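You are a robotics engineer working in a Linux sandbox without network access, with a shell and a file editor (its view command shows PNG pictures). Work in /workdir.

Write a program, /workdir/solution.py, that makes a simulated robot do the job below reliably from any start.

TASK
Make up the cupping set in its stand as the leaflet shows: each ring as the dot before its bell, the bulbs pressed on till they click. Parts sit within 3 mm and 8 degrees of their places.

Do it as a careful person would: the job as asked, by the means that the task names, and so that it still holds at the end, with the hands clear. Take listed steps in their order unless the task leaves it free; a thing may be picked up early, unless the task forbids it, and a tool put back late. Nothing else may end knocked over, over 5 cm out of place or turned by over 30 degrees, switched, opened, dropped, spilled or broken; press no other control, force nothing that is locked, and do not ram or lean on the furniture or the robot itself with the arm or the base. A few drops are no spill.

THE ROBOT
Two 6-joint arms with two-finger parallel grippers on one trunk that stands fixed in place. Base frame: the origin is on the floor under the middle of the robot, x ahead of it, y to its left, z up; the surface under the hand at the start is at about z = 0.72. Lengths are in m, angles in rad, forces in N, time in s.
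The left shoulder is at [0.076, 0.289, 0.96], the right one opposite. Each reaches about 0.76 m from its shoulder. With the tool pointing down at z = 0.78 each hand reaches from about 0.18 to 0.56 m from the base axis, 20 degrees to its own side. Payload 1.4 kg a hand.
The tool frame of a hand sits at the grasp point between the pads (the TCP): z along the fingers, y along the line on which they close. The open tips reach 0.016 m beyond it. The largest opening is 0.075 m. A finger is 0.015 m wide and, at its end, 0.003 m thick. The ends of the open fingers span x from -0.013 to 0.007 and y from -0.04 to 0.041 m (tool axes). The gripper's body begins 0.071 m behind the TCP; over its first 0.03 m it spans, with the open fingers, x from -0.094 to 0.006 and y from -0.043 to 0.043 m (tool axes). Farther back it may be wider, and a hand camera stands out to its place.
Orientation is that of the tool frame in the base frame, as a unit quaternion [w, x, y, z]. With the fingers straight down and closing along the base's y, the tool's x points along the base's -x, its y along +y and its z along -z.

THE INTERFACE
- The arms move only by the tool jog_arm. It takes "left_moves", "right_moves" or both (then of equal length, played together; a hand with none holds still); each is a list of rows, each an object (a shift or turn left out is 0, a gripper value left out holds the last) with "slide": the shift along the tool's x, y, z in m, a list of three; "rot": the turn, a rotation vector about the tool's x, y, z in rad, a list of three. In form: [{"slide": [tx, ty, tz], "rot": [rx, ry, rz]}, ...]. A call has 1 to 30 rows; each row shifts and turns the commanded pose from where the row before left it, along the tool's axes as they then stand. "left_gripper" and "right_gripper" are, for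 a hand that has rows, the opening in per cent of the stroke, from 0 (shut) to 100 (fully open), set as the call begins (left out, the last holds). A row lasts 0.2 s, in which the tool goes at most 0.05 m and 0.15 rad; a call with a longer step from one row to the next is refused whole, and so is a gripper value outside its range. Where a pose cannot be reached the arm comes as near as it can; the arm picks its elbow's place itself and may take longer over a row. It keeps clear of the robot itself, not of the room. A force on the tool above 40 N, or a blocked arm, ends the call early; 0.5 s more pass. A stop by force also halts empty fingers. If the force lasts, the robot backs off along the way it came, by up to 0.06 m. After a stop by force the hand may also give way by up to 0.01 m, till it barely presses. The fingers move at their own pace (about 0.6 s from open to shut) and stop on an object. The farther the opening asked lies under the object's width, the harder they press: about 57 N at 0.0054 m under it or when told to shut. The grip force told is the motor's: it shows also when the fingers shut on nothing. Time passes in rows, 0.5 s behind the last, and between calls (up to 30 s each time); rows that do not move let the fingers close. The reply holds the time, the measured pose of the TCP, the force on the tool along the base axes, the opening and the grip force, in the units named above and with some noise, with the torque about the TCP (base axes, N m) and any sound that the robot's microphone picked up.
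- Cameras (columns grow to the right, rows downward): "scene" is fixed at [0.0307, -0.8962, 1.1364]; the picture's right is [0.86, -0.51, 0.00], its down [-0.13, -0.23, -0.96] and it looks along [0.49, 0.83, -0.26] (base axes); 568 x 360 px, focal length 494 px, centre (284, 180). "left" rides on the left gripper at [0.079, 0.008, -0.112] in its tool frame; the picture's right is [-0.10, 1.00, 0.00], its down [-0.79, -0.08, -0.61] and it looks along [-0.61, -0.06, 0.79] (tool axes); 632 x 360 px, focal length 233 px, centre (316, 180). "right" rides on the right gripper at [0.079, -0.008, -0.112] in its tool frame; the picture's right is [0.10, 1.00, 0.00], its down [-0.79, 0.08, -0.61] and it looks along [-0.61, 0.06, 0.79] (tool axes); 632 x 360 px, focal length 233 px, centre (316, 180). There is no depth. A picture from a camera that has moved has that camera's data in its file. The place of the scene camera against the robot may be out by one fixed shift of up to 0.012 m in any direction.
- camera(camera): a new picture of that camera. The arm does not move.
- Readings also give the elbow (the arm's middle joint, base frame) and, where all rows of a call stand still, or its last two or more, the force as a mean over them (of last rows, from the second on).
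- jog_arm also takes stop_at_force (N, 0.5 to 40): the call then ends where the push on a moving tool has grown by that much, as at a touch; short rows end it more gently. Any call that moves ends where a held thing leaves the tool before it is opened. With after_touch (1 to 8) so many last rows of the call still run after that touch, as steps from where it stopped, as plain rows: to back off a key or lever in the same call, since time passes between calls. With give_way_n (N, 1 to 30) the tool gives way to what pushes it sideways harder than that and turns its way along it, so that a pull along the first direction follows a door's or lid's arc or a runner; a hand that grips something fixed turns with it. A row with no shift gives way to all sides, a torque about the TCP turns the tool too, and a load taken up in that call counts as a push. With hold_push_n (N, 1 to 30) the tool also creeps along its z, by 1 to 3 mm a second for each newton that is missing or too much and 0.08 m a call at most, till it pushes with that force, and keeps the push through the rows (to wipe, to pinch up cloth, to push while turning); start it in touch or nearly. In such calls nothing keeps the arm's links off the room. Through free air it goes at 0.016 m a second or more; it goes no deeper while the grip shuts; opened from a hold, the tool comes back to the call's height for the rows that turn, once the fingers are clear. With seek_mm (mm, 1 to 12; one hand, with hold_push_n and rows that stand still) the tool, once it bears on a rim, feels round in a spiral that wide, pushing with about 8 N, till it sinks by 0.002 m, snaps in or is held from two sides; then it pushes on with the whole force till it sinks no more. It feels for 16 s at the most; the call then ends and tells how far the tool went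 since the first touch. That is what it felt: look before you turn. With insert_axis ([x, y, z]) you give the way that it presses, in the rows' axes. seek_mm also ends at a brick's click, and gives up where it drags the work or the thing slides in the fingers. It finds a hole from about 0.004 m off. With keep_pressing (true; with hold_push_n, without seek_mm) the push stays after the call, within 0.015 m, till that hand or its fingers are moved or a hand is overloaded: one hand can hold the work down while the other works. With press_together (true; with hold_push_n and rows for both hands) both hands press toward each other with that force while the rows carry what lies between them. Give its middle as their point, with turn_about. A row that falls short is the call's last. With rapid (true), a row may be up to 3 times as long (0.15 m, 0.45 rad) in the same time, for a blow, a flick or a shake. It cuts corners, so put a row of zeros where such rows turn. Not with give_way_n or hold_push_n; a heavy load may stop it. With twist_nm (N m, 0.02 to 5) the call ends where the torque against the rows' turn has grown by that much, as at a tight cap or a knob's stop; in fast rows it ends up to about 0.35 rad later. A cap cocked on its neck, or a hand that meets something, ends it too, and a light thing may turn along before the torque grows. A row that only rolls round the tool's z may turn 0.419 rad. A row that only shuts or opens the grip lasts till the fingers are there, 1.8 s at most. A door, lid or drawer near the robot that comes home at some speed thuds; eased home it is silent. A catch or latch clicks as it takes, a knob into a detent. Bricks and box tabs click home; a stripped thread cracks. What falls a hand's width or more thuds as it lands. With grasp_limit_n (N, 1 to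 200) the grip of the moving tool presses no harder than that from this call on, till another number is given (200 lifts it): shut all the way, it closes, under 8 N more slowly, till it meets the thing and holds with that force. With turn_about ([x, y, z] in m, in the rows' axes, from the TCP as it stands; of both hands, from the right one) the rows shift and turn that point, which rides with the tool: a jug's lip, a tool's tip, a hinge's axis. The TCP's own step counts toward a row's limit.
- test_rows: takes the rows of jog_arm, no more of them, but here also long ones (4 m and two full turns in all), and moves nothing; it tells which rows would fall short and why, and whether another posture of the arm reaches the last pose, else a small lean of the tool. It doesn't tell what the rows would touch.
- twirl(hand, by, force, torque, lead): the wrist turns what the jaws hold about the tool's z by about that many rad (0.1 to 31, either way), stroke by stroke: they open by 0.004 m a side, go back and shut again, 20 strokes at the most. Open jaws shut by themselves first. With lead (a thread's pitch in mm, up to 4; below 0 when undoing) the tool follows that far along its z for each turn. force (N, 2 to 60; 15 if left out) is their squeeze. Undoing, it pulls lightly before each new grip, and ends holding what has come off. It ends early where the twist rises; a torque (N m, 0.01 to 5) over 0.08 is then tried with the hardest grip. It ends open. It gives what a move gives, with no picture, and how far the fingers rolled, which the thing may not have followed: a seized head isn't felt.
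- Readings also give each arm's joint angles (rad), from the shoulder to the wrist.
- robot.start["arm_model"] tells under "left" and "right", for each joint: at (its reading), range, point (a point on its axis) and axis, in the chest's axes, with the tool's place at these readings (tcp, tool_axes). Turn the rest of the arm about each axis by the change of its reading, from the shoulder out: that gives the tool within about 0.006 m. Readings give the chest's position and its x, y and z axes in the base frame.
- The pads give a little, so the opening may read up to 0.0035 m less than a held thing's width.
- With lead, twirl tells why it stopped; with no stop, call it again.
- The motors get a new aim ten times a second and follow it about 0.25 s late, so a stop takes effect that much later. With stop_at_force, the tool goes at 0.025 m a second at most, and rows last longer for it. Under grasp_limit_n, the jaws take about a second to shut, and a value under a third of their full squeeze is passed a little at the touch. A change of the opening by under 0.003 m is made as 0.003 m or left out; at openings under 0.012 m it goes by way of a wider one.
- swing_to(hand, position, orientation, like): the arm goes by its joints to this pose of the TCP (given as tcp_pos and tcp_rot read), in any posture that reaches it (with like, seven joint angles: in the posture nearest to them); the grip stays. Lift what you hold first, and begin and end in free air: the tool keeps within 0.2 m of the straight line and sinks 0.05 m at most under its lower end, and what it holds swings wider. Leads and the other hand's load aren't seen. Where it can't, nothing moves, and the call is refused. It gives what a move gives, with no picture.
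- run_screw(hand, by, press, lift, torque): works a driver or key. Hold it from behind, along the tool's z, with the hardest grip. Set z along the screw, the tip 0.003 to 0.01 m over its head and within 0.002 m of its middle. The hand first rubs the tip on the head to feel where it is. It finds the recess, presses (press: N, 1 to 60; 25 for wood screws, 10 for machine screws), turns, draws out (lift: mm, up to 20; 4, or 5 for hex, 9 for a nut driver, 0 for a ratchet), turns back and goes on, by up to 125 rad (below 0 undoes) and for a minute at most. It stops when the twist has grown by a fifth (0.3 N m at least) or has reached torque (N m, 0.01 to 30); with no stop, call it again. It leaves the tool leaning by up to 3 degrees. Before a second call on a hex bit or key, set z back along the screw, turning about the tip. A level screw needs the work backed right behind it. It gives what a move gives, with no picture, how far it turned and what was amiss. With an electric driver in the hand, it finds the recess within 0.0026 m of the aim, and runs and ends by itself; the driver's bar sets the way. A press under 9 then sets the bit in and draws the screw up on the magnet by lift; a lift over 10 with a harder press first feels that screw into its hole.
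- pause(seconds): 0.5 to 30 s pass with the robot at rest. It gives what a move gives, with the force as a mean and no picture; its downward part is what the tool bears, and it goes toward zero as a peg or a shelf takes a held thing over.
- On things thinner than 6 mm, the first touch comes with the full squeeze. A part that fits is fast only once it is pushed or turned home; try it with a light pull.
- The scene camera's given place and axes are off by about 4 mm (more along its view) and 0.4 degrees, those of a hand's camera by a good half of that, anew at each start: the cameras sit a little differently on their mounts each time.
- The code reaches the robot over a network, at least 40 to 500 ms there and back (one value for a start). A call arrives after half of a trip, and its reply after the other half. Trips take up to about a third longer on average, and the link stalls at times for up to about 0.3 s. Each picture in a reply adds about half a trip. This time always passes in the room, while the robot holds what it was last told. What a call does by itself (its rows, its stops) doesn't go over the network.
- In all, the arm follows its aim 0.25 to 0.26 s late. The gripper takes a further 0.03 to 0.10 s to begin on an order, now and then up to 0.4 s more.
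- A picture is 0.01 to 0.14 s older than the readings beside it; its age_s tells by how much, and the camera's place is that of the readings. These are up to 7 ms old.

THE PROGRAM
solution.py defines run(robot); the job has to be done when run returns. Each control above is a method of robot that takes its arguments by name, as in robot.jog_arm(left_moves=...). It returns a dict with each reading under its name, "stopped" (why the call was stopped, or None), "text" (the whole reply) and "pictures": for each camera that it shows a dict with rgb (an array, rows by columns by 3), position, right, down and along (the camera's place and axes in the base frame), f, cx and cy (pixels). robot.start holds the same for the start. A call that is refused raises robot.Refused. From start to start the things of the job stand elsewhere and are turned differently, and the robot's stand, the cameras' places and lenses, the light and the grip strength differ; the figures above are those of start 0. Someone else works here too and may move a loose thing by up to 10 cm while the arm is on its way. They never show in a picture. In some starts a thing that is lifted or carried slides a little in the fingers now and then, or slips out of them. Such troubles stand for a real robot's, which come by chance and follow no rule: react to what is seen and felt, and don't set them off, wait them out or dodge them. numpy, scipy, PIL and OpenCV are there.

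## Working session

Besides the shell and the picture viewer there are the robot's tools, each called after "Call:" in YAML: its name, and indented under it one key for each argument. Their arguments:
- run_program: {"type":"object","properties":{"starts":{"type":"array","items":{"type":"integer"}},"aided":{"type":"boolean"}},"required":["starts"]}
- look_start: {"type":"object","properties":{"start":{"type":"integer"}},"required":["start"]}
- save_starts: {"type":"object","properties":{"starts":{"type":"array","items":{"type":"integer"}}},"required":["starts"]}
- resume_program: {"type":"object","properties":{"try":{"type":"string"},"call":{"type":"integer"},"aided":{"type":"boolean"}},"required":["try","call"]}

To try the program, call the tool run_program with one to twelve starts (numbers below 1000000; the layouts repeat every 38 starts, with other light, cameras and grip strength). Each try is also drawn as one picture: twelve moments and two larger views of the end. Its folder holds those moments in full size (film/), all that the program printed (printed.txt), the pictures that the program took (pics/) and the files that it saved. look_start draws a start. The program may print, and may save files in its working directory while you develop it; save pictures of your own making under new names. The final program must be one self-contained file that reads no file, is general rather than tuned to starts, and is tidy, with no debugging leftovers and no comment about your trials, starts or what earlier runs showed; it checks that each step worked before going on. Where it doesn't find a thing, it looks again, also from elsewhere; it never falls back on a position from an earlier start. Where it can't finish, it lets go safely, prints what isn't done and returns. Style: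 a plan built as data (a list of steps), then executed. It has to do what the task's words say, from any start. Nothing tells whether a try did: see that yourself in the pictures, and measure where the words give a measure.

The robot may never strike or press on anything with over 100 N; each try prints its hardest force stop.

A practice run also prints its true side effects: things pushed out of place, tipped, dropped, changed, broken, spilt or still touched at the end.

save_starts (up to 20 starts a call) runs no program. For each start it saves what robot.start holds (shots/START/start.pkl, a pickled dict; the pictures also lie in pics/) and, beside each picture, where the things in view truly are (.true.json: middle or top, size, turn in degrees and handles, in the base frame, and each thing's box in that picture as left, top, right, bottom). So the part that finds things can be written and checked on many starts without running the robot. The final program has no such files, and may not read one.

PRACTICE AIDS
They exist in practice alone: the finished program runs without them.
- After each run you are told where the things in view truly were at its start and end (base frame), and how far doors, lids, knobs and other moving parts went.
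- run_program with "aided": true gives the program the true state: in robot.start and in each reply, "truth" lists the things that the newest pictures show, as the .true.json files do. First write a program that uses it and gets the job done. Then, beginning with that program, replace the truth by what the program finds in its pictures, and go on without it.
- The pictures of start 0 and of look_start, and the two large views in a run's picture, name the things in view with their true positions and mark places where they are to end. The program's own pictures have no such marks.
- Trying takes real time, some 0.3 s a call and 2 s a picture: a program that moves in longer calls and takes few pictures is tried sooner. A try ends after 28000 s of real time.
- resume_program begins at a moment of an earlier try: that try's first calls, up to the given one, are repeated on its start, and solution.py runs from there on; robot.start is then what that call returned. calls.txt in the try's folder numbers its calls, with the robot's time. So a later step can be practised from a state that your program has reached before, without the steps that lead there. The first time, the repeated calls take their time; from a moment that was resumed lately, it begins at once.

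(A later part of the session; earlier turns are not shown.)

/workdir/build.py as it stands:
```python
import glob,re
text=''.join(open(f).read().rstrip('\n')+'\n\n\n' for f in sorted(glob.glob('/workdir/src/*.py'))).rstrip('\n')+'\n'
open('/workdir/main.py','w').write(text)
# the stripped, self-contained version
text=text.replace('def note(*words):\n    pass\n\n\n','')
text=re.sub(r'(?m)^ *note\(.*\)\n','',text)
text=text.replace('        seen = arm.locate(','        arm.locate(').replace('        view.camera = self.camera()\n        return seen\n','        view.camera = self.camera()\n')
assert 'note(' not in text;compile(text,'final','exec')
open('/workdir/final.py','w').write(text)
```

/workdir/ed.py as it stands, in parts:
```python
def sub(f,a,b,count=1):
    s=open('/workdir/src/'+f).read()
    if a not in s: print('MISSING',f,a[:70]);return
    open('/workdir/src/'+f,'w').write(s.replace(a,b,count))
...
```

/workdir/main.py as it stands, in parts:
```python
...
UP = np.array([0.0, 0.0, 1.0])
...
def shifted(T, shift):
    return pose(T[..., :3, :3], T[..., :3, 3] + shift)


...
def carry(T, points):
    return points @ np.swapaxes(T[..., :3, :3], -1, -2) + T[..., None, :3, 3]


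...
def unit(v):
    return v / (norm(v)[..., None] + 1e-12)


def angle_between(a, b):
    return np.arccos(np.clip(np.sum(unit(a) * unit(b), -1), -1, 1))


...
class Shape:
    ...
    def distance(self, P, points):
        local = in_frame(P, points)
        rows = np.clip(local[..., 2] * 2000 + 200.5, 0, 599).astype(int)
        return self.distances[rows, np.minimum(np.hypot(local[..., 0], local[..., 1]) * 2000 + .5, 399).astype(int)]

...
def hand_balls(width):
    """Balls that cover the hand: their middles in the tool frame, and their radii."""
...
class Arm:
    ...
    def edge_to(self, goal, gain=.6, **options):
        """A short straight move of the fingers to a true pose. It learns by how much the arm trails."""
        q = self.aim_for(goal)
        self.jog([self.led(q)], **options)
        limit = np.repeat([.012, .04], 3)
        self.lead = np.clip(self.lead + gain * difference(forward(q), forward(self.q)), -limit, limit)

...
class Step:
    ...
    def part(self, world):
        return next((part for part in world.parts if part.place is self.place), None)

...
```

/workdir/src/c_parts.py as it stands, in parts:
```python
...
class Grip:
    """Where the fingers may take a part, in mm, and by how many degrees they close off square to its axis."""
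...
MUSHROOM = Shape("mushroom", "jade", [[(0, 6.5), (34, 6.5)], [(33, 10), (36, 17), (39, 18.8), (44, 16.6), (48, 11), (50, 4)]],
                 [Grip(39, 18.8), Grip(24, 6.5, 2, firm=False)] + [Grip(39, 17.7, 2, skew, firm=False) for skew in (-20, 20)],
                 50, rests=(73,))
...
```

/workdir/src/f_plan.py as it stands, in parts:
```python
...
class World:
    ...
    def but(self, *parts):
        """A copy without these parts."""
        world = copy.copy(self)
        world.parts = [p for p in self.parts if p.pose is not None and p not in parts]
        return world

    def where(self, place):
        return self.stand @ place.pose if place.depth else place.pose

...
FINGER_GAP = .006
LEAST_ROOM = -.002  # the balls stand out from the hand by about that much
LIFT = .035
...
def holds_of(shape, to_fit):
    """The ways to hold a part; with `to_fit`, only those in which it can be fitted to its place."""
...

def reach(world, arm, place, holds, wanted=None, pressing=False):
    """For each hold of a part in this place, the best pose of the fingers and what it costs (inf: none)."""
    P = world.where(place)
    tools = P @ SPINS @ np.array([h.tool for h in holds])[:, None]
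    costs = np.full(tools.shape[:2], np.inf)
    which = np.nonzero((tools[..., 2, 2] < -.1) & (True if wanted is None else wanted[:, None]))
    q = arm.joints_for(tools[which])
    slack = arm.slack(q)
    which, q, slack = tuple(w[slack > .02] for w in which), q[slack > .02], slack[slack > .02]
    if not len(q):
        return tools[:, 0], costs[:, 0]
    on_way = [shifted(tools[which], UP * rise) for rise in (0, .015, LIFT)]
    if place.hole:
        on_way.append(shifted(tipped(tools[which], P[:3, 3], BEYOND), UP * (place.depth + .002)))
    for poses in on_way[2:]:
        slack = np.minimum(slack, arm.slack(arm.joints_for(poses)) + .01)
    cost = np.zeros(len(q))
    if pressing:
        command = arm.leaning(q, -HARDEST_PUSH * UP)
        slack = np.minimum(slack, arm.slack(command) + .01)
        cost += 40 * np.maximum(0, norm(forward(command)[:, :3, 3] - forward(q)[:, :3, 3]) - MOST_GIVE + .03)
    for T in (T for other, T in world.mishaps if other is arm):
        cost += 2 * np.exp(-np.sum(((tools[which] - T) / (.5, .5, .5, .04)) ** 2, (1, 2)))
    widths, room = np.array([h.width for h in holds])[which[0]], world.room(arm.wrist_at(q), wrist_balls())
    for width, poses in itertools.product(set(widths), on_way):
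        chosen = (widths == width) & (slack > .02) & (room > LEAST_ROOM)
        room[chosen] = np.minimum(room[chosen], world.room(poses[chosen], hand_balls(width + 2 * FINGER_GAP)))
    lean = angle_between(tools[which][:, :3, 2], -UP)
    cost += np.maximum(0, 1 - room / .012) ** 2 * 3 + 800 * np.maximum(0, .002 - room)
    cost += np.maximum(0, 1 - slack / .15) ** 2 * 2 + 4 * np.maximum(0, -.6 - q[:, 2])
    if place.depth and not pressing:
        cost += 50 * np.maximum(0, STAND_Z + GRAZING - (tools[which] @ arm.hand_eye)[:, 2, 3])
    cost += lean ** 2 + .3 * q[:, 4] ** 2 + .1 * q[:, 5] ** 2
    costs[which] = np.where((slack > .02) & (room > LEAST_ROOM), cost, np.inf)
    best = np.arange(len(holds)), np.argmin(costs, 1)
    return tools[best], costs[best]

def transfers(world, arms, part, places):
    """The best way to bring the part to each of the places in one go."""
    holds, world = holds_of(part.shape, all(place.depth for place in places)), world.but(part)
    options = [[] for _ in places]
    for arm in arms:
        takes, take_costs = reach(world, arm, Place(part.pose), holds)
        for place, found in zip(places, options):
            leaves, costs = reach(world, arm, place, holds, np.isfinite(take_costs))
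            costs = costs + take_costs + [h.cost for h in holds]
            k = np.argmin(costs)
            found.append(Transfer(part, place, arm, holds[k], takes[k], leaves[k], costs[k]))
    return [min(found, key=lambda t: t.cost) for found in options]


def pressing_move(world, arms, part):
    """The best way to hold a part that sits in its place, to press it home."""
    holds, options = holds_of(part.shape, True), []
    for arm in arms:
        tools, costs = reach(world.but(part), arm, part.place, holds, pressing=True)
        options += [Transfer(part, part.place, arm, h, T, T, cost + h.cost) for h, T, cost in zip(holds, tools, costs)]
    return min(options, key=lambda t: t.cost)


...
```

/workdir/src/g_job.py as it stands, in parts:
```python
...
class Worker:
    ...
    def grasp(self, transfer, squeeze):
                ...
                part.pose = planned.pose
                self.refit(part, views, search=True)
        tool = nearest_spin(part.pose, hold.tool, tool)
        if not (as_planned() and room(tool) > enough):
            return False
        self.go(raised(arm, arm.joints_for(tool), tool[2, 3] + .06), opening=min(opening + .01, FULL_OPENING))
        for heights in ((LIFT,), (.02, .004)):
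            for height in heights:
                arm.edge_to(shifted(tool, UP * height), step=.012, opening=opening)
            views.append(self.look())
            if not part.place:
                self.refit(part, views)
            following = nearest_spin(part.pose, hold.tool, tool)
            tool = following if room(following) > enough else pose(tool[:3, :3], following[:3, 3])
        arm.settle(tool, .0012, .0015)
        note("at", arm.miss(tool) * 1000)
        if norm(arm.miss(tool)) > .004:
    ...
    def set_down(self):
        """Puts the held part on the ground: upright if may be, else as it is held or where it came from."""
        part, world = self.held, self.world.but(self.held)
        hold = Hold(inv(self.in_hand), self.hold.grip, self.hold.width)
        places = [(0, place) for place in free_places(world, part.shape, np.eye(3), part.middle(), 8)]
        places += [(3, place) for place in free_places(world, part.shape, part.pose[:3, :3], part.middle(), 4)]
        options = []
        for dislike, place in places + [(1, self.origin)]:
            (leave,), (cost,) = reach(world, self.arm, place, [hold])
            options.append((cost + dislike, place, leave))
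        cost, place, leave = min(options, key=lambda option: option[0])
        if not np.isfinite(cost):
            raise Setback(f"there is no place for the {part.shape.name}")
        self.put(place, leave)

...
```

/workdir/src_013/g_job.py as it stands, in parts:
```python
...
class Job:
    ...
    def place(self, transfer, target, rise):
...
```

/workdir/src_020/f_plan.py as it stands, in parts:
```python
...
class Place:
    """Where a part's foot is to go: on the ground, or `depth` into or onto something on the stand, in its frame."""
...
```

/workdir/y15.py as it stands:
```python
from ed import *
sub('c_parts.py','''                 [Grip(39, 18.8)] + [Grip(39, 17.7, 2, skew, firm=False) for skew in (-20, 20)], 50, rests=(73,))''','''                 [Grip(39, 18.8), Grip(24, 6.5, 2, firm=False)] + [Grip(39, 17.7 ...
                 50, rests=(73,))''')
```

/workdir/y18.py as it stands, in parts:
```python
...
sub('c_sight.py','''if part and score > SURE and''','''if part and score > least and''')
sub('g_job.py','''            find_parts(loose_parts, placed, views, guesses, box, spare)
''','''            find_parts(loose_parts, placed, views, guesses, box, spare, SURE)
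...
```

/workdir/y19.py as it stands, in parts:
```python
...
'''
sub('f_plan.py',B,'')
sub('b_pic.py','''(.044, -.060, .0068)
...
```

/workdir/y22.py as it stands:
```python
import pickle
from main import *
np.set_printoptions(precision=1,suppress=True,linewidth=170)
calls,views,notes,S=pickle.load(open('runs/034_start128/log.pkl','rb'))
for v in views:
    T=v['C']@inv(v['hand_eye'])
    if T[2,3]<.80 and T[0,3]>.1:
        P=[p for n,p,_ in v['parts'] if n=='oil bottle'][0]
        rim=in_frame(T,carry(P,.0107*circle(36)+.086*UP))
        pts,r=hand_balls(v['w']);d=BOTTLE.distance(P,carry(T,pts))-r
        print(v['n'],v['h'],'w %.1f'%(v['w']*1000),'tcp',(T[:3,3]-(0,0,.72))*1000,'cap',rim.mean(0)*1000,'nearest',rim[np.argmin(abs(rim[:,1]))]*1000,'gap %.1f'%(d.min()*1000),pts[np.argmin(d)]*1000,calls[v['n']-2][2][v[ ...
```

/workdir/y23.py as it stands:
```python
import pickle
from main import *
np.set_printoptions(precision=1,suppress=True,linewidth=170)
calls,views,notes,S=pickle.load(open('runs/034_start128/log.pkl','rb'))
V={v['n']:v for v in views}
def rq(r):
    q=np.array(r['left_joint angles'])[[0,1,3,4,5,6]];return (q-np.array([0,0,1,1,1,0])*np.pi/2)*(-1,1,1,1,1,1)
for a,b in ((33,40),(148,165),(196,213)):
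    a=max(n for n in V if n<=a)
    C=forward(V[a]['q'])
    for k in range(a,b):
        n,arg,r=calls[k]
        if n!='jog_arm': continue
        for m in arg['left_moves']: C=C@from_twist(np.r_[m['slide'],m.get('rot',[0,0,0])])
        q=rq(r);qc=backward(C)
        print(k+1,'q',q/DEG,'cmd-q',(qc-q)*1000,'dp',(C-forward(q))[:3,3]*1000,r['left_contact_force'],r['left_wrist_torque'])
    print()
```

```bash
cd /workdir && cp -r src src_034 && cat > /tmp/e.py <<'EOF'
from ed import *
sub('f_plan.py','''def reach(world, arm, place, holds, wanted=None, pressing=False):
    """For each hold of a part in this place, the best pose of the fingers and what it costs (inf: none)."""
    P = world.where(place)
''','''def drawn_back(tools, way):
    """The fingers' poses shifted upwards in their own plane, so that they slide off what is between them."""
    across = tools[..., :3, 1]
    return shifted(tools, way * unit(UP - across[..., 2:] * across))


def gap_on_approach(shape, P, tools, width):
    """How near the open hand comes to a part on its way to these poses."""
    points, radii = hand_balls(width + 2 * FINGER_GAP)
    gaps = [shape.distance(P, carry(drawn_back(tools, way), points)) - radii for way in (.008, .016, .024)]
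    return np.min(gaps, (0, -1))


def reach(world, arm, part, place, holds, wanted=None, pressing=False):
    """For each hold of a part in this place, the best pose of the fingers and what it costs (inf: none)."""
    world, P = world.but(part), world.where(place)
''')
sub('f_plan.py','''    on_way = [shifted(tools[which], UP * rise) for rise in (0, .015, LIFT)]
''','''    on_way = [drawn_back(tools[which], way) for way in (0, .015, LIFT)] + [shifted(tools[which], UP * LIFT)]
''')
sub('f_plan.py','''    lean = angle_between(tools[which][:, :3, 2], -UP)
''','''    for width in set(widths):
        chosen = (widths == width) & (slack > .02) & (room > LEAST_ROOM)
        cost[chosen] += 2000 * np.maximum(0, .003 - gap_on_approach(part.shape, P, tools[which][chosen], width))
    lean = angle_between(tools[which][:, :3, 2], -UP)
''')
sub('f_plan.py','''    holds, world = holds_of(part.shape, all(place.depth for place in places)), world.but(part)
    options = [[] for _ in places]
''','''    holds, options = holds_of(part.shape, all(place.depth for place in places)), [[] for _ in places]
''')
sub('f_plan.py','reach(world, arm, Place(part.pose), holds)','reach(world, arm, part, Place(part.pose), holds)')
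sub('f_plan.py','reach(world, arm, place, holds, np.isfinite','reach(world, arm, part, place, holds, np.isfinite')
sub('f_plan.py','reach(world.but(part), arm, part.place,','reach(world, arm, part, part.place,')
sub('g_job.py','reach(world, self.arm, place, [hold])','reach(world, self.arm, part, place, [hold])')
sub('g_job.py','arm.edge_to(shifted(tool, UP * height), step=.012, opening=opening)','arm.edge_to(drawn_back(tool, height), step=.012, opening=opening)')
EOF
PYTHONPATH=. python /tmp/e.py && python build.py && cat y14.py p1.py y7.py
```

```text
from main import *
import pickle,sys
np.set_printoptions(precision=1,suppress=True,linewidth=170)
MUSHROOM.grips+=eval(sys.argv[1])
SH={s.name:s for s in [BOTTLE,MUSHROOM,BULB]+BELLS+RINGS}
arms=[]
for d in pickle.load(open('tmp/arms128.pkl','rb')): a=Arm.__new__(Arm);a.__dict__=d;arms.append(a)
l=lambda t,X:'%.0f/%.0f'%(np.arccos(-X[2,2])/DEG,t.arm.joints_for(X)[2]/DEG)
def show(t): return (t.part.shape.name,t.arm.side,'grip %.0f skew %.0f'%(t.hold.grip[2]*1000,np.arcsin(t.hold.tool[2,1])/DEG),l(t,t.take),l(t,t.leave),t.place.pose[:2,3]*1000,round(t.cost,1))
plan=make_plan(RINGS)
for st in pickle.load(open('tmp/states128.pkl','rb')):
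    w=World([Part(SH[n],P) for n,P in st]);w.parts[0].place=plan[0].place;m=w.parts[1]
    f,c=detour(w,w,arms,m,plan[1].place);print('detour',f and show(f),c)
    f,c=detour(w.but(w.parts[0]),w,arms,m,plan[1].place);print(" without bottle",f and show(f),c)
    for a in []:
        q=viewpoint(w,a,m.middle());print(a.side,q is not None and (a.tool_at(q)@a.hand_eye)[:3,3]*1000)
from sim import *
import sys
class Wk:
    move='move';press='press'
def trial(s,verbose=False):
    w,arms,S=setup(s);out=[];t0=time.time();W=Wk();W.world,W.arms,W.arm=w,arms,arms[0]
    for p,r in zip([p for p in w.parts if p.shape.bore],RINGS): p.shape=r
    plan=make_plan(RINGS)
    for it in range(28):
        left=[x for x in plan if not x.done(w)]
        if not left: break
        try: action,t=next_move(W,left)
        except Setback as e:
            out.append('!'+str(e))
            for x in [x for x in left if x.stage==left[0].stage][:1]:
                p=next((p for p in w.parts if p.shape is x.shape and not p.place),None) or x.part(w)
                if p is None: plan.remove(x);continue
                p.place=x.place;p.pose=w.where(x.place);p.clicked=x.action=='press'
            continue
        l=lambda X:np.arccos(-X[2,2])/DEG
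        out.append('%s%s:%s%d,%d(%.1f)'%('P' if action=='press' else '' if t.place.depth else '>',t.part.shape.name[:3],t.arm.side[0],l(t.take),l(t.leave),t.cost))
        t.part.pose=w.where(t.place);W.arm=t.arm;t.part.clicked=action=='press'
        if t.place.depth: t.part.place=t.place
    print(s,len(w.parts),'%.0fs'%(time.time()-t0),' '.join(o for o in out if verbose or o[0] in '>!' or float(o.split('(')[1][:-1])>2.9),flush=True)
if __name__=='__main__':
    for s in sys.argv[1:]: trial(int(s.rstrip('v')),s[-1]=='v')
# coverage: take costs of a part lying anywhere behind / beside the stand
from sim import *
import sys,main
start=pickle.load(open('shots/0/start.pkl','rb'))
class R: pass
R.start=start
SH={s.name.split()[0]:s for s in [BOTTLE,MUSHROOM,BULB]+BELLS+RINGS}
TILT={'mushroom':75,'oil':90,'bulb':75,'tiny':95,'small':100,'medium':105,'large':110}
def one(a):
    name,seed,extra=a;rng=np.random.default_rng(seed);sh=SH[name]
    sh=copy.copy(sh);sh.grips=sh.grips+eval(extra)
    S=np.array([rng.choice([.51,.56]),rng.choice([-.11,-.06,-.01,.04,.09]),0]);arms=[Arm(R,h) for h in SIDES]
    for a in arms: a.base=shifted(a.home,-S)
    plan=make_plan(RINGS);stage=min(s.stage for s in plan if s.shape is SH[name])
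    w=World([Part(s.shape,s.place.pose,s.place) for s in plan if s.stage<stage])
    while True:
        p=np.array([rng.uniform(.085,.15),rng.uniform(-.23,.23),0]);P=resting_pose(sh,p,turn(2,rng.uniform(0,6.3))@turn(1,TILT[name]*DEG),np.eye(4));pts=carry(P,sh.skin)
        if box_distance(STAND,STAND_Z,pts).min()>0 and w.thing_distance(pts).min()>0 and box_distance(SOCKET,SOCKET_Z,pts).min()>0: break
    holds=holds_of(sh,False)
    return min((reach(w,a,Place(P),holds)[1]+[h.cost for h in holds]).min() for a in arms),S[0]
if __name__=='__main__':
    from multiprocessing import Pool
    for arg in sys.argv[1:]:
        name,_,extra=arg.partition(':');t=time.time()
        r=np.array(Pool(2).map(one,[(name,k,extra or '[]') for k in range(100)]))
        print(arg,*['x=%.2f: n %d <5 %d, <8 %d, finite %d;'%(x,len(c),(c<5).sum(),(c<8).sum(),np.isfinite(c).sum()) for x in(.51,.56) for c in [r[r[:,1]==x,0]]],'%.0fs'%(time.time()-t),flush=True)
```

```bash
cd /workdir && sed -i 's/reach(w,a,Place(P),holds)/reach(w,a,Part(sh,P),Place(P),holds)/' y7.py && time python y14.py '[]' && python y14.py '[Grip(14,6.5,2,firm=False)]' && time python y7.py mushroom 'mushroom:[Grip(14,6.5,2,firm=False)]' 'mushroom:[Grip(25,25.6,2,s,firm=False) for s in (-73,73)]' bulb tiny
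```

```text
detour ('mushroom', 'left', 'grip 24 skew 0', '37/-40', '23/-19', array([-200.8,   -5. ]), np.float64(10.0)) 12.963224851135195
 without bottle ('mushroom', 'left', 'grip 24 skew 0', '37/-40', '23/-19', array([-200.8,   -5. ]), np.float64(10.0)) 12.963224851135195
detour None inf
 without bottle None inf
detour ('mushroom', 'left', 'grip 14 skew 0', '34/-40', '18/-17', array([-200.8,   -5. ]), np.float64(6.6)) 9.566547766499406
 without bottle ('mushroom', 'left', 'grip 14 skew 0', '40/-53', '28/-23', array([-243.4, -155.9]), np.float64(7.1)) 8.85188545258523
detour None inf
 without bottle None inf
mushroom x=0.51: n 39 <5 39, <8 39, finite 39; x=0.56: n 61 <5 34, <8 40, finite 44; 17s
mushroom:[Grip(14,6.5,2,firm=False)] x=0.51: n 39 <5 39, <8 39, finite 39; x=0.56: n 61 <5 36, <8 46, finite 51; 19s
mushroom:[Grip(25,25.6,2,s,firm=False) for s in (-73,73)] x=0.51: n 39 <5 39, <8 39, finite 39; x=0.56: n 61 <5 39, <8 42, finite 46; 23s
bulb x=0.51: n 39 <5 34, <8 36, finite 38; x=0.56: n 61 <5 23, <8 32, finite 35; 8s
tiny x=0.51: n 39 <5 33, <8 34, finite 34; x=0.56: n 61 <5 27, <8 31, finite 34; 6s
real	0m5.803s
user	0m5.778s
sys	0m0.163s

real	1m12.940s
user	2m20.759s
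sys	0m0.510s
```

```bash
cd /workdir && cat > /tmp/e.py <<'EOF'
from ed import *
sub('c_parts.py','Grip(24, 6.5, 2, firm=False)','Grip(15, 6.5, 2, firm=False)')
EOF
PYTHONPATH=. python /tmp/e.py && python build.py && python y14.py '[]' && python y7.py mushroom 'mushroom:[Grip(25,25.6,2,s,firm=False) for s in (-73,73)]' ; nproc; (python p1.py $(seq 0 18) > tmp/p1a.txt 2>&1 & python p1.py $(seq 19 37) > tmp/p1b.txt 2>&1; wait); cat tmp/p1a.txt tmp/p1b.txt | cut -c1-260
```

```text
detour ('mushroom', 'left', 'grip 15 skew 0', '34/-41', '18/-17', array([-200.8,   -5. ]), np.float64(6.6)) 9.550993462092807
 without bottle ('mushroom', 'left', 'grip 15 skew 0', '40/-53', '28/-24', array([-243.4, -155.9]), np.float64(6.8)) 8.593630794229671
detour None inf
 without bottle None inf
mushroom x=0.51: n 39 <5 39, <8 39, finite 39; x=0.56: n 61 <5 36, <8 45, finite 49; 17s
mushroom:[Grip(25,25.6,2,s,firm=False) for s in (-73,73)] x=0.51: n 39 <5 39, <8 39, finite 39; x=0.56: n 61 <5 40, <8 45, finite 49; 23s
2
Still running in the background as job /tmp/bash_jobs.1000/da896f3f3cd6 (pid 5450).
```

```bash
cd /workdir && cat tmp/p1a.txt tmp/p1b.txt | cut -c1-260
```

```text
0 14 51s 
1 14 48s pur:r7,14(3.3)
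2 14 94s >sma:l50,50(3.2) >med:r54,54(3.4) pur:r10,10(3.8) blu:r29,29(5.0)
3 14 95s >sma:l45,45(1.9) >med:l45,45(3.0) gre:r17,45(3.2) pur:r10,10(4.0) blu:l19,19(4.2)
4 14 82s >mus:r50,50(2.1) >sma:l50,50(2.6) tin:l54,40(4.6) pur:r0,0(3.1) yel:r25,25(3.3)
5 14 111s >med:l54,54(3.4) >oil:r54,54(2.1) blu:l25,25(4.3) pur:r25,25(4.8) bul:l5,70(3.4)
6 14 64s >bul:r15,15(0.5)
7 14 79s tin:l51,45(4.4)
8 14 82s >oil:r54,54(2.1) sma:l40,40(3.3) blu:l10,10(3.2) pur:r25,25(4.8)
9 14 78s >med:r40,40(1.6)
10 14 85s >sma:l45,45(2.7) pur:r0,0(3.0) blu:r11,25(3.2)
11 14 85s >sma:l40,40(1.4) pur:r0,0(3.0) gre:r19,19(3.3)
12 14 65s pur:r0,0(3.0)
13 14 95s >mus:r54,54(4.9) >tin:l6,1(1.1) >sma:l50,50(1.8) tin:r54,50(5.2) blu:r10,10(3.1) pur:r0,0(3.2) gre:r25,25(3.7)
19 14 66s >mus:l54,54(2.1) >sma:l59,59(3.9) >med:r50,50(3.3) gre:r9,19(3.0) blu:r10,10(3.1) pur:r0,0(3.2)
20 14 83s >med:l50,50(3.2) blu:r9,29(3.5) pur:r10,10(3.8)
21 14 51s sma:l40,40(3.0) >bul:r15,15(0.4)
22 14 57s pur:r4,4(3.3)
23 14 61s tin:l55,50(5.0)
24 14 145s >sma:l45,45(2.5) >tin:l7,4(0.4) >oil:r50,50(2.0) mus:l50,50(4.5) tin:l54,50(4.4) blu:l10,10(3.2) pur:r25,25(4.8)
25 14 49s sma:r35,35(3.3)
26 14 56s >sma:l50,50(3.0) pur:r0,0(3.1) yel:l25,25(3.4)
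27 14 95s >med:l45,45(2.7) pur:r10,10(3.8) blu:l25,25(4.3) >bul:l20,15(1.0)
28 14 55s pur:r0,0(3.0)
29 14 52s pur:r0,0(3.0)
30 14 75s pur:r4,4(3.3) gre:l25,25(3.7)
31 14 100s >med:l54,54(3.5) pur:r19,19(4.0) blu:r25,25(4.9)
32 14 109s >med:r54,54(3.6) sma:l40,40(3.6) pur:r4,4(3.2) blu:r14,14(4.0) gre:r29,29(4.4)
33 14 121s >sma:l54,54(3.6) >med:r50,50(2.5) mus:r50,50(3.3) blu:r10,10(3.1) pur:r0,0(3.2) gre:r25,25(3.8)
```

```bash
cd /workdir && grep -c . tmp/p1a.txt tmp/p1b.txt; grep '!' tmp/p1?.txt | cut -c1-200; cat solution.py
```

```text
tmp/p1a.txt:19
tmp/p1b.txt:19
import sys; sys.path.insert(0,'/workdir')
import main,dev,e42
def run(robot): dev.run_logged(main,robot,e42.run)
```

Call:
resume_program:
  try: "033_start128"
  call: 70
  aided: true

```text
start 128: the program ran to its end; ended at 1731 s after 964 calls; force stops 0; side effects: none; picture: runs/035_start128/film.png
truly, at the start (base frame, m): tiny cupping bell middle [0.544, 0.167, 0.759], turned -128.0 degrees; size ring middle [0.406, 0.268, 0.725], turned -90.0 degrees; small cupping bell middle [0.699, -0.115, 0.759], turned -116.0 degrees; size ring middle [0.404, -0.211, 0.73], turned 25.0 degrees; medium cupping bell middle [0.605, -0.21, 0.759], turned -90.0 degrees; size ring middle [0.327, -0.104, 0.725], turned 34.0 degrees; large cupping bell middle [0.528, -0.21, 0.759], turned -90.0 degrees; size ring middle [0.406, 0.009, 0.731], turned 96.0 degrees; glide oil bottle middle [0.679, -0.004, 0.771], turned -98.0 degrees; jade mushroom middle [0.684, 0.149, 0.753], turned -161.0 degrees; suction bulb middle [0.365, 0.186, 0.736], turned 65.0 degrees; suction bulb middle [0.349, 0.055, 0.736], turned 118.0 degrees; suction bulb middle [0.452, -0.155, 0.751], turned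 -90.0 degrees; suction bulb middle [0.47, -0.249, 0.743], turned -80.0 degrees; yellow toner plug middle [0.442, -0.334, 0.726], turned 90.0 degrees; purple toner plug middle [0.442, -0.377, 0.726], turned 90.0 degrees
truly, at the end (base frame, m): tiny cupping bell middle [0.536, 0.098, 0.775], turned -136.0 degrees; size ring middle [0.536, 0.098, 0.788], turned 144.0 degrees; small cupping bell middle [0.538, 0.038, 0.775], turned -106.0 degrees; size ring middle [0.538, 0.038, 0.788], turned -166.0 degrees; medium cupping bell middle [0.536, -0.031, 0.775], turned -67.0 degrees; size ring middle [0.536, -0.03, 0.789], turned -96.0 degrees; large cupping bell middle [0.535, -0.106, 0.775], turned -75.0 degrees; size ring middle [0.536, -0.106, 0.789], turned -145.0 degrees; glide oil bottle middle [0.603, 0.06, 0.779], turned -91.0 degrees; jade mushroom middle [0.603, -0.069, 0.761], turned -72.0 degrees; suction bulb middle [0.538, 0.038, 0.818], turned 175.0 degrees; suction bulb middle [0.536, 0.098, 0.818], turned 168.0 degrees; suction bulb middle [0.535, -0.106, 0.818], turned -90.0 degrees; suction bulb middle [0.536, -0.031, 0.818], turned -138.0 degrees; red toner plug middle [0.442, -0.419, 0.726], turned 90.0 degrees; purple toner plug middle [0.442, -0.377, 0.726], turned 90.0 degrees
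setback: the fingers don't get round the mushroom
setback: the bulb doesn't go in
[]
```

```bash
cd /workdir; grep -n -E "mushroom|SETBACK|INJECT" runs/035_start128/out.txt | cut -c1-200 | head -50; grep -n -A62 INJECT runs/035_start128/out.txt | grep -v -E "stock|stand now|STAND" | cut -c1-170
```

```text
1:30 245s   stock mushroom at [125.6  87.6  22. ] t73 err [ 1.6  0.6 -0. ] true t73 0.55
14:30 245s ===== mushroom left grip 15 32/-55 24/-38 to [-218.9  -43.9] cost 6.8 cpu 31
15:33 282s refit mushroom at [126.4  86.1  21.9] t73 err [ 2.4 -0.9 -0.1] true t73 52/100 0.57 1.0 
16:37 294s refit mushroom at [125.3  87.9  21.8] t73 err [ 1.3  0.9 -0.2] true t73 58/100 0.72 1.0 
18:40 296s refit mushroom at [124.4  89.3  21.8] t73 err [ 0.4  2.3 -0.2] true t73 56/100 0.70 0.9 
20:50 305s SETBACK the fingers don't get round the mushroom
24:78 377s   stock mushroom at [125.3  86.8  21.9] t73 err [ 1.3 -0.2 -0.1] true t73 0.55
38:78 377s ===== mushroom left grip 15 34/-53 23/-37 to [-220.4  -43.9] cost 8.6 cpu 63
39:81 417s refit mushroom at [126.7  85.3  21.8] t73 err [ 2.7 -1.7 -0.2] true t73 53/100 0.58 1.0 
40:85 429s refit mushroom at [125.5  87.5  21.8] t73 err [ 1.5  0.5 -0.2] true t73 59/100 0.71 1.0 
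42:88 432s refit mushroom at [124.9  88.2  21.8] t73 err [ 0.9  1.2 -0.2] true t73 60/100 0.70 1.0 
46:100 442s held mushroom at [126.1  88.6  22.5] t73 err [-0.9  0.6  0.5] true t71 0/0 0.57 0.7 hand [11.6 -0.  12.8] [57.3 -0.  -0.4]
47:102 444s held mushroom at [122.1  90.4  41.8] t74 err [0.1 0.4 0.8] true t72 0/0 0.57 0.7 hand [11.6 -0.  12.8] [57.3 -0.  -0.4]
48:105 456s held mushroom at [-217.9  -22.7   43.2] t73 err [ 0.1 -0.7  1.2] true t72 0/0 0.68 0.7 hand [11.6 -0.  12.8] [57.3 -0.  -0.4]
49:108 458s held mushroom at [-220.1  -19.9   21.4] t73 err [-0.1  0.1  0.4] true t72 0/0 0.68 0.7 hand [11.6 -0.  12.8] [57.3 -0.  -0.4]
52:119 470s ===== mushroom right grip 39 34/-35 45/-8 to [ 44. -60.] cost 2.0 cpu 72
53:122 489s refit mushroom at [-219.2  -20.8   13.7] t73 err [-0.2 -0.8 -0.3] true t73 74/100 0.76 1.0 
54:125 494s refit mushroom at [-218.8  -20.8   13.8] t73 err [ 0.2 -0.8 -0.2] true t73 78/100 0.76 1.0 
55:128 496s refit mushroom at [-218.7  -20.8   13.8] t73 err [ 0.3 -0.8 -0.2] true t73 81/100 0.73 1.0 
58:131 499s held mushroom at [-217.8  -20.8   14. ] t73 err [ 0.2 -0.8  0. ] true t73 0/0 0.67 0.8 hand [10.9 -0.  22.7] [-40.6   0.  -40.4]
59:133 501s held mushroom at [-218.8  -21.3   45.1] t73 err [ 0.2 -0.3  0.1] true t73 0/0 0.60 0.8 hand [10.9 -0.  22.7] [-40.6   0.  -40.4]
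60:135 508s held mushroom at [ 39.7 -60.6  85.7] t1 err [ 0.7 -0.6  0.7] true t2 0/0 0.44 0.8 hand [10.9 -0.  22.7] [-40.6   0.  -40.4]
61:138 511s held mushroom at [ 40.3 -59.7  58.5] t5 err [ 1.3 -0.7  0.5] true t5 0/0 0.38 0.8 hand [10.9 -0.  22.7] [-40.6   0.  -40.4]
68:157 534s placed mushroom at [ 44.5 -60.4  40.5] t2 err [ 1.5 -0.4 -0.5] true t0 55/55 0.63 0.7 
242:565 1140s INJECT
329:715 1316s SETBACK the bulb doesn't go in
346:763 1412s placed mushroom at [ 42.9 -59.5  41.5] t1 err [-0.1 -0.5  0.5] true t0 67/67 0.76 2.6 
456:963 1724s placed mushroom at [ 42.6 -59.9  41.6] t1 err [-0.4 -0.9  0.6] true t0 52/52 0.53 0.5 
242:565 1140s INJECT
243-566 1140s held bulb at [-211.6   64.9   18.7] t103 err [ 0.4 -0.1  2.7] true t76 0/0 0.37 0.5 hand [5.9 0.1 5.3] [-54.8  -1.9 -16.7]
244-568 1141s held bulb at [-211.7   63.4   47.5] t103 err [0.3 0.4 3.5] true t76 0/0 0.36 0.6 hand [6.  0.3 5.4] [-54.7  -3.1 -16.7]
246-570 1148s held bulb at [-24.9 -18.  136. ] t29 err [-1.9  2.   1. ] true t1 0/0 0.57 0.6 hand [6.  0.3 5.4] [-54.7  -3.4 -16.7]
247-573 1153s   ring [-0.1 -0.1  1.5] 34
248-573 1153s   stand not fitted 15 28
249-573 1153s held bulb at [-21.9 -20.3 122.5] t1 err [-1.9  1.7  0.5] true t28 0/0 0.64 0.6 hand [6.1 0.3 5.4] [-54.8  -2.2 -16.7]
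250-580 1160s   ring [-0.5 -0.4  1.4] 40
251-582 1164s   ring [-0.5 -0.6  2. ] 36
252-582 1164s   stand not fitted 24 38
253-584 1165s   ring [-0.6 -0.8  1.4] 38
254-586 1166s   ring [-0.5 -0.5  1.4] 31
255-586 1166s   drift [-0.5 -0.7 -0. ]
256-586 1166s   bears [-0.   1.6 -6.7]
258-590 1170s   ring [-0.3 -0.3  1.4] 42
259-590 1170s held bulb at [-23.4 -21.2 112.7] t0 err [-2.4  1.8  0.7] true t27 0/0 0.58 0.5 hand [6.  0.3 5.4] [-54.8  -2.2 -16.7]
260-595 1176s   ring [-0.5 -0.6  1.6] 39
261-597 1179s   ring [-0.1 -0.1  2. ] 25
262-597 1179s   drift [ 0.7 -1.2 -0. ]
263-597 1179s   bears [-2.6 -1.1 -7.3]
264-601 1183s   ring [-0.  -0.   1.7] 38
265-601 1183s   stand not fitted 22 29
266-601 1183s held bulb at [-25.5 -20.9 111.6] t1 err [-2.5  1.1  0.6] true t28 0/0 0.59 0.5 hand [6.  0.2 5.4] [-54.8  -2.1 -16.7]
267-607 1190s   ring [-0.5 -0.5  1.5] 38
268-607 1190s   stand not fitted 25 41
269-609 1193s   ring [-0.5 -0.5  1.6] 33
270-609 1193s   drift [ 1.1 -0.4 -0. ]
271-609 1193s   bears [-0.5  1.9 -6.5]
272-613 1197s   ring [-0.3 -0.3  1.3] 41
273-613 1197s held bulb at [-23.8 -20.2 111.5] t1 err [-2.8  1.8  0.5] true t28 0/0 0.57 0.5 hand [6.  0.2 5.4] [-54.8  -1.8 -16.7]
274-618 1203s   ring [-0.5 -0.5  1.5] 38
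275-620 1206s   ring [-0.7 -0.7  1.1] 37
276-620 1206s   drift [ 0.8 -0.8 -0. ]
277-620 1206s   bears [-0.7 -0.1 -7.6]
278-624 1210s   ring [ 0.  -0.1  1.4] 38
279-624 1210s held bulb at [-22.2 -19.5 114.2] t1 err [-2.2  1.5  1.2] true t28 0/0 0.64 0.6 hand [6.  0.2 5.4] [-54.8  -2.3 -16.6]
280-629 1216s   ring [-0.5 -0.6  1.7] 36
281-631 1218s   ring [-0.6 -0.6  1.3] 38
282-631 1218s   drift [ 0.6 -0.5 -0. ]
283-631 1218s   bears [ 0.9  1.5 -5.9]
284-635 1222s   ring [-0.2 -0.1  1.2] 38
285-635 1222s held bulb at [-25.2 -22.  110.1] t1 err [-2.2  1.   1.1] true t28 0/0 0.59 0.5 hand [6.  0.2 5.3] [-54.8  -2.1 -16.6]
286-642 1230s   ring [-0.3 -0.3  1.8] 42
287-642 1230s   stand not fitted 25 41
288-644 1233s   ring [-0.6 -0.6  1.7] 37
289-644 1233s   drift [ 1.7 -0.6 -0. ]
290-644 1233s   bears [-2.4  1.  -8.1]
291-648 1237s   ring [-0.1 -0.2  1.2] 40
292-648 1237s held bulb at [-24.  -18.6 112.8] t0 err [-2.   1.4  0.8] true t29 0/0 0.60 0.5 hand [6.  0.2 5.3] [-54.8  -2.3 -16.7]
293-654 1244s   ring [-0.5 -0.4  1.9] 37
294-656 1246s   ring [-0.3 -0.3  1.4] 39
295-656 1246s   drift [ 1.2  0.4 -0. ]
296-656 1246s   bears [-1.1  0.2 -7.6]
297-660 1250s   ring [0.4 0.5 1.6] 34
298-660 1250s   stand not fitted 23 38
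299-660 1250s held bulb at [-23.6 -22.4 114.7] t0 err [-2.6  1.6  0.7] true t29 0/0 0.65 0.6 hand [6.  0.2 5.3] [-54.8  -2.  -16.6]
300-666 1257s   ring [-0.4 -0.4  1.7] 39
301-668 1260s   ring [-0.5 -0.5  1.3] 39
302-668 1260s   drift [ 0.2  0.7 -0. ]
303-668 1260s   bears [-0.4 -0.3 -5.9]
304-672 1264s   ring [-0.2 -0.2  1.3] 38
```

```bash
cd /workdir && sed -n '17,22p;41,45p;329,336p' runs/035_start128/out.txt | cut -c1-200; sed -e "s/034_start128/035_start128/; s/((33,40),(148,165),(196,213))/((33,50),(81,99))/" y23.py > y23b.py; python y23b.py | cut -c1-190;  sed -e "s/034_start128/035_start128/" y22.py > y22b.py; python y22b.py
```

```text
40 296s   stand not fitted 18 36
40 296s refit mushroom at [124.4  89.3  21.8] t73 err [ 0.4  2.3 -0.2] true t73 56/100 0.70 0.9 
50 305s at [-1.1 -0.8 -3.8]
50 305s SETBACK the fingers don't get round the mushroom
55 317s   stand now [-0.6  0.3] 0.0
61 330s   stand now [-0.9 -0.6] 0.3
88 432s   stand not fitted 12 33
88 432s refit mushroom at [124.9  88.2  21.8] t73 err [ 0.9  1.2 -0.2] true t73 60/100 0.70 1.0 
98 440s at [-2.1  0.3 -2.8]
99 442s shut 0.0125 0.013 42.0 [-13.4   1.4  13. ] [57.3 -0.  -0.4]
100 442s   stand not fitted 20 33
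715 1316s SETBACK the bulb doesn't go in
718 1319s   stand not fitted 0 8
718 1319s held bulb at [-24.  -18.4 149.2] t1 err [-2.   1.6 -0.8] true t29 0/0 0.64 0.6 hand [6.  0.2 5.3] [-54.8  -1.5 -16.6]
721 1329s   stand now [-0.7  2.3] 0.2
721 1329s held bulb at [-213.    57.8   47.9] t102 err [-0.   0.8  3.9] true t73 0/0 0.62 0.6 hand [6.1 0.2 5.3] [-54.8  -2.1 -16.6]
724 1331s held bulb at [-212.7   61.7   27.5] t103 err [0.3 0.7 3.5] true t73 0/0 0.62 0.6 hand [6.  0.3 5.3] [-54.7  -3.4 -16.6]
731 1338s   drift [ 0.3 -0.5 -0. ]
731 1338s   bears [-0.3  0.3 -1.2]
34 q [-13.1  65.1 -47.9 -50.8 -11.6  66.3] cmd-q [ 2.6 -2.5 -0.8  7.5  5.4  7.8] dp [0.1 2.4 0.8] [-13.0, 3.6, -1.2] [-0.05, -0.06, -0.09]
35 q [-13.5  77.6 -59.1 -48.6  -6.5 110.7] cmd-q [ 0.7  4.8 -9.1 13.1  0.8  6.7] dp [-0.8  1.  -1.2] [-3.0, 0.3, 0.6] [0.02, -0.02, -0.01]
36 q [-14.2  73.6 -43.3 -60.1  -6.4 111.2] cmd-q [ -0.8 -14.4   8.9   6.7   5.9   7.8] dp [-0.4  0.7  4.7] [6.2, -2.4, -1.6] [-0.04, 0.03, -0.02]
38 q [-14.3  75.8 -46.8 -58.9  -5.8 111.8] cmd-q [ 4.3 -1.7  5.1  5.2  1.8  4.2] dp [-0.8  3.4 -1.5] [-14.5, 4.4, 2.6] [-0.09, -0.08, -0.02]
39 q [-13.9  80.9 -53.3 -57.5  -5.8 111.7] cmd-q [ 3.5  1.4 -4.2 15.6 -2.3 -1.2] dp [-1.7  2.4 -1.3] [-12.3, 1.4, 2.1] [-0.02, -0.06, 0.04]
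41 q [-13.7  82.1 -55.9 -56.1  -5.9 111.8] cmd-q [ 6.4 -4.4 25.8 -3.5  0.1  0.4] dp [-3.4  5.2 -6.4] [4.3, -1.0, -0.4] [-0.02, -0.05, -0.06]
42 q [-13.5  81.8 -54.8 -57.3  -6.4 111.8] cmd-q [ 6.  -0.5 21.1  8.8  8.4 -0.6] dp [-5.1  6.6 -9.2] [-11.3, 2.7, 4.4] [0.0, 0.01, 0.06]
43 q [-13.5  81.8 -54.8 -57.3  -6.5 111.8] cmd-q [ 6.1  2.9 19.9 15.7 15.3 -1.3] dp [ -6.4   8.2 -12.1] [1.4, -1.4, 1.3] [0.04, 0.01, 0.03]
44 q [-13.5  81.9 -55.  -57.1  -6.6 111.8] cmd-q [ 5.9  4.6 23.3 18.  22.7 -1.5] dp [ -7.7   9.5 -15.1] [12.0, -3.8, -0.4] [0.05, 0.14, 0.1]
45 q [-13.5  81.8 -54.7 -57.4  -6.5 111.7] cmd-q [ 5.4  6.5 22.5 26.  28.7 -0.5] dp [ -9.2  10.6 -17.2] [1.7, 0.0, 3.3] [0.0, 0.09, 0.03]
46 q [-13.6  82.  -55.6 -56.3  -6.  111.9] cmd-q [ 5.9  0.1 40.4 17.7 26.5 -3. ] dp [-10.9  10.9 -18.6] [11.1, -3.6, -1.0] [0.02, 0.1, 0.02]
47 q [-13.6  81.6 -54.6 -56.9  -5.7 111.8] cmd-q [ 4.4 -3.2 41.1 22.  23.7 -2.4] dp [-11.8   9.7 -17.2] [-9.7, 2.4, 3.9] [-0.1, -0.01, 0.0]
48 q [-13.6  81.3 -53.8 -57.6  -5.7 111.8] cmd-q [ 3.1 -6.7 45.  26.2 22.9 -3.8] dp [-13.3   9.  -16.9] [2.4, -1.4, 1.6] [-0.01, 0.04, -0.03]
49 q [-13.6  80.9 -52.9 -58.1  -5.7 111.6] cmd-q [ 1.9 -5.6 41.  28.4 22.4 -2.7] dp [-13.2   8.1 -16.3] [-11.4, 2.8, 4.6] [-0.11, -0.07, 0.09]
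50 q [-13.7  80.9 -52.9 -58.1  -5.6 111.6] cmd-q [ 3.2 -3.8 37.3 30.2 19.7 -3.6] dp [-13.    8.5 -16.2] [-1.6, 0.7, 1.5] [-0.07, -0.03, -0.06]

82 q [-13.2  63.9 -45.  -52.9 -11.2  65. ] cmd-q [-2.2 -5.2  0.9 -0.3 10.7 10. ] dp [ 1.  -0.1  2.4] [-12.7, 3.8, -0.9] [-0.05, -0.09, -0.03]
83 q [-13.7  75.1 -53.3 -52.6  -5.8 112.1] cmd-q [ -2.8   8.6 -22.   13.8   7.4   4.5] dp [ 1.  -0.8  0.8] [-0.8, -0.5, 0.4] [-0.01, 0.0, 0.0]
84 q [-14.6  72.2 -39.3 -63.5  -5.5 112.8] cmd-q [ -1.7 -11.6  -5.   12.2  10.3   3.7] dp [1.7 0.2 7. ] [9.7, -0.8, -2.6] [0.03, 0.03, 0.0]
86 q [-14.3  73.6 -41.9 -62.8  -5.6 111.9] cmd-q [  1.5   8.1 -16.3  10.8   7.8   2.7] dp [ 1.6  2.  -0.8] [-9.1, 3.2, 1.4] [0.04, 0.03, 0.03]
87 q [-13.7  79.4 -49.9 -60.2  -5.6 111.3] cmd-q [ 1.7  3.  -4.6  3.   3.5  3.9] dp [ 0.7  1.6 -0.7] [-6.9, 0.8, 1.5] [0.01, 0.0, 0.03]
89 q [-13.5  80.4 -51.2 -60.1  -5.9 111.3] cmd-q [ 0.7  5.1 -1.7  2.3  6.9  4.9] dp [-0.3  1.8 -3.2] [-0.7, -0.4, 2.2] [0.1, 0.07, -0.03]
90 q [-13.6  80.4 -51.1 -60.5  -6.  111.3] cmd-q [ 1.4  7.  -0.6  7.1  9.3  5.6] dp [-1.6  3.  -5.6] [3.2, -1.3, 1.0] [0.03, 0.08, -0.01]
91 q [-13.7  80.6 -51.6 -60.2  -6.1 111.4] cmd-q [ 2.5  5.6  8.8  5.1 13.   5.3] dp [-2.8  4.6 -8.1] [11.4, -2.6, 0.0] [0.03, 0.1, -0.1]
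92 q [-13.6  80.3 -50.7 -61.   -6.1 111.5] cmd-q [-1.  11.9 -1.8 19.3 15.9  3.6] dp [ -4.8   3.2 -10.2] [-12.8, 3.7, 3.4] [-0.01, -0.07, -0.08]
93 q [-13.6  80.6 -51.7 -60.1  -6.2 111.3] cmd-q [-1.3  9.7 10.  13.7 19.6  5.4] dp [ -6.    4.  -12.6] [9.3, -1.9, -0.2] [0.03, 0.1, -0.02]
94 q [-13.6  80.3 -50.6 -61.1  -6.1 111.4] cmd-q [-1.2 16.4 -5.  32.  22.   4.8] dp [ -7.    4.6 -13.8] [7.5, -0.6, 1.3] [0.01, 0.09, -0.02]
95 q [-13.6  80.3 -50.7 -61.   -6.1 111.5] cmd-q [-2.  19.  -5.7 38.1 25.1  2.9] dp [ -8.6   5.  -16.1] [-3.4, 0.1, 1.9] [0.01, 0.03, -0.05]
96 q [-13.6  80.8 -52.1 -59.6  -6.  111.5] cmd-q [-2.7  9.8 15.5 25.3 25.9  2. ] dp [ -9.7   4.9 -16.5] [-11.4, 2.1, 2.8] [-0.05, -0.1, -0.05]
97 q [-13.7  80.4 -51.  -60.6  -5.9 111.5] cmd-q [-1.2  9.8  9.5 37.9 26.5  0.8] dp [-10.4   6.2 -15.9] [5.4, -0.8, 1.9] [0.02, 0.01, -0.01]
98 q [-13.8  80.  -49.9 -61.6  -5.9 111.5] cmd-q [-0.4  6.5 10.3 45.8 29.2 -0.2] dp [-11.1   7.3 -15.3] [0.1, 0.7, 0.9] [-0.07, 0.04, 0.04]
99 q [-13.8  79.6 -48.9 -62.   -5.1 111.5] cmd-q [-0.4 13.5 -6.7 52.8 15.2 -0.2] dp [-10.4   4.8 -13.6] [3.4, -0.5, 1.2] [0.05, -0.02, -0.05]

37 left w 25.0 tcp [105.9  97.6  55.4] cap [ 40.2  37.4 -61.7] nearest [ 39.3  27.9 -56.8] gap 17.0 [ -1.2  34.5 -52. ] [6.2, -2.4, -1.6]
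40 left w 25.0 tcp [117.2  97.5  34.5] cap [ 45.   37.8 -85.4] nearest [ 44.2  28.3 -80.5] gap 16.0 [ -1.2  40.3 -62. ] [-12.3, 1.4, 2.1]
85 left w 23.4 tcp [105.1  96.1  52.4] cap [ 39.   34.6 -64.7] nearest [ 36.5  25.1 -60.3] gap 14.4 [ -1.2  33.7 -52. ] [9.7, -0.8, -2.6]
88 left w 23.4 tcp [117.5  99.8  34.6] cap [ 47.8  36.8 -85. ] nearest [ 47.   27.3 -80. ] gap 18.5 [ -1.2  39.5 -62. ] [-6.9, 0.8, 1.5]
100 left w 12.5 tcp [119.5 102.8  29.9] cap [ 51.4  35.6 -90. ] nearest [ 48.8  26.3 -85.5] gap 21.8 [ -4.  34. -78.] [3.4, -0.5, 1.2]
102 left w 12.5 tcp [115.5 104.5  49.4] cap [ 45.9  44.1 -71.1] nearest [ 43.5  34.6 -66.7] gap 25.6 [ -1.2  34.1 -62. ] [2.7, -0.8, -2.2]
272 right w 49.5 tcp [ 132.2 -105.5   65.8] cap [-33.7 197.3 -15.6] nearest [-33.1 186.7 -16.3] gap 137.5 [-22.   52.6 -62. ] [-12.9, -2.8, 3.0]
275 right w 49.5 tcp [ 138.1 -106.    28.1] cap [-59.2 200.9 -43.3] nearest [-58.6 190.3 -44. ] gap 132.4 [-22.   52.6 -62. ] [-6.4, -1.4, 1.9]
278 right w 37.1 tcp [ 138.  -106.5   24.1] cap [-63.6 200.9 -45.7] nearest [-63.  190.2 -46.4] gap 138.0 [-22.   46.4 -62. ] [2.3, 0.1, -0.4]
280 right w 37.1 tcp [ 133.1 -107.9   53.7] cap [-43.5 199.8 -23. ] nearest [-42.9 189.2 -23.7] gap 143.7 [-22.   46.4 -62. ] [2.2, 0.9, -1.1]
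```

```bash
cd /workdir && python build.py && python lint.py; awk 'length>125{print FILENAME": "FNR": "length}' final.py; wc -l final.py; grep -n -E "note\(|open\(|pickle|sys\.|truth|/workdir|time\." final.py; cp final.py solution.py; cp final.py final_036.py; rm -rf src_036; cp -r src src_036; sed -n 1,40p final.py
```

```text
unused def run
final.py: 444: 126
final.py: 445: 126
final.py: 1144: 126
final.py: 1794: 127
2136 final.py
1006:    """Moves one arm, and learns from pictures of the stand how its readings differ from the truth."""
"""Makes up the cupping set in its stand: oil bottle, mushroom, bells, rings and bulbs, as the leaflet shows.

The hands' cameras find the stand and the parts. Every picture that shows the stand also tells where the hand truly is.
The job is written down as a list of steps (make_plan) and then worked through (execute). Each step is checked by touch
and by sight, and after a setback the robot looks at everything anew.
"""
import contextlib
import copy
import functools
import itertools
from dataclasses import dataclass

import cv2
import numpy as np
from scipy.optimize import linear_sum_assignment
from scipy.spatial.transform import Rotation

# ---------------------------------------------------------------- poses

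UP = np.array([0.0, 0.0, 1.0])
DOWN = np.diag([-1.0, 1.0, -1.0])  # tool axes with the fingers straight down
DEG = np.pi / 180


def turn(axis, angle):
    """Rotation matrices about axis 0, 1 or 2, for one angle or an array of them."""
    c, s = np.cos(angle), np.sin(angle)
    i, j = (axis + 1) % 3, (axis + 2) % 3
    R = np.zeros(np.shape(angle) + (3, 3))
    R[..., axis, axis] = 1
    R[..., i, i] = R[..., j, j] = c
    R[..., j, i], R[..., i, j] = s, -s
    return R


def pose(R=np.eye(3), p=(0, 0, 0)):
    T = np.zeros(np.broadcast_shapes(np.shape(R)[:-2], np.shape(p)[:-1]) + (4, 4))
    T[..., :3, :3], T[..., :3, 3], T[..., 3, 3] = R, p, 1
    return T
```

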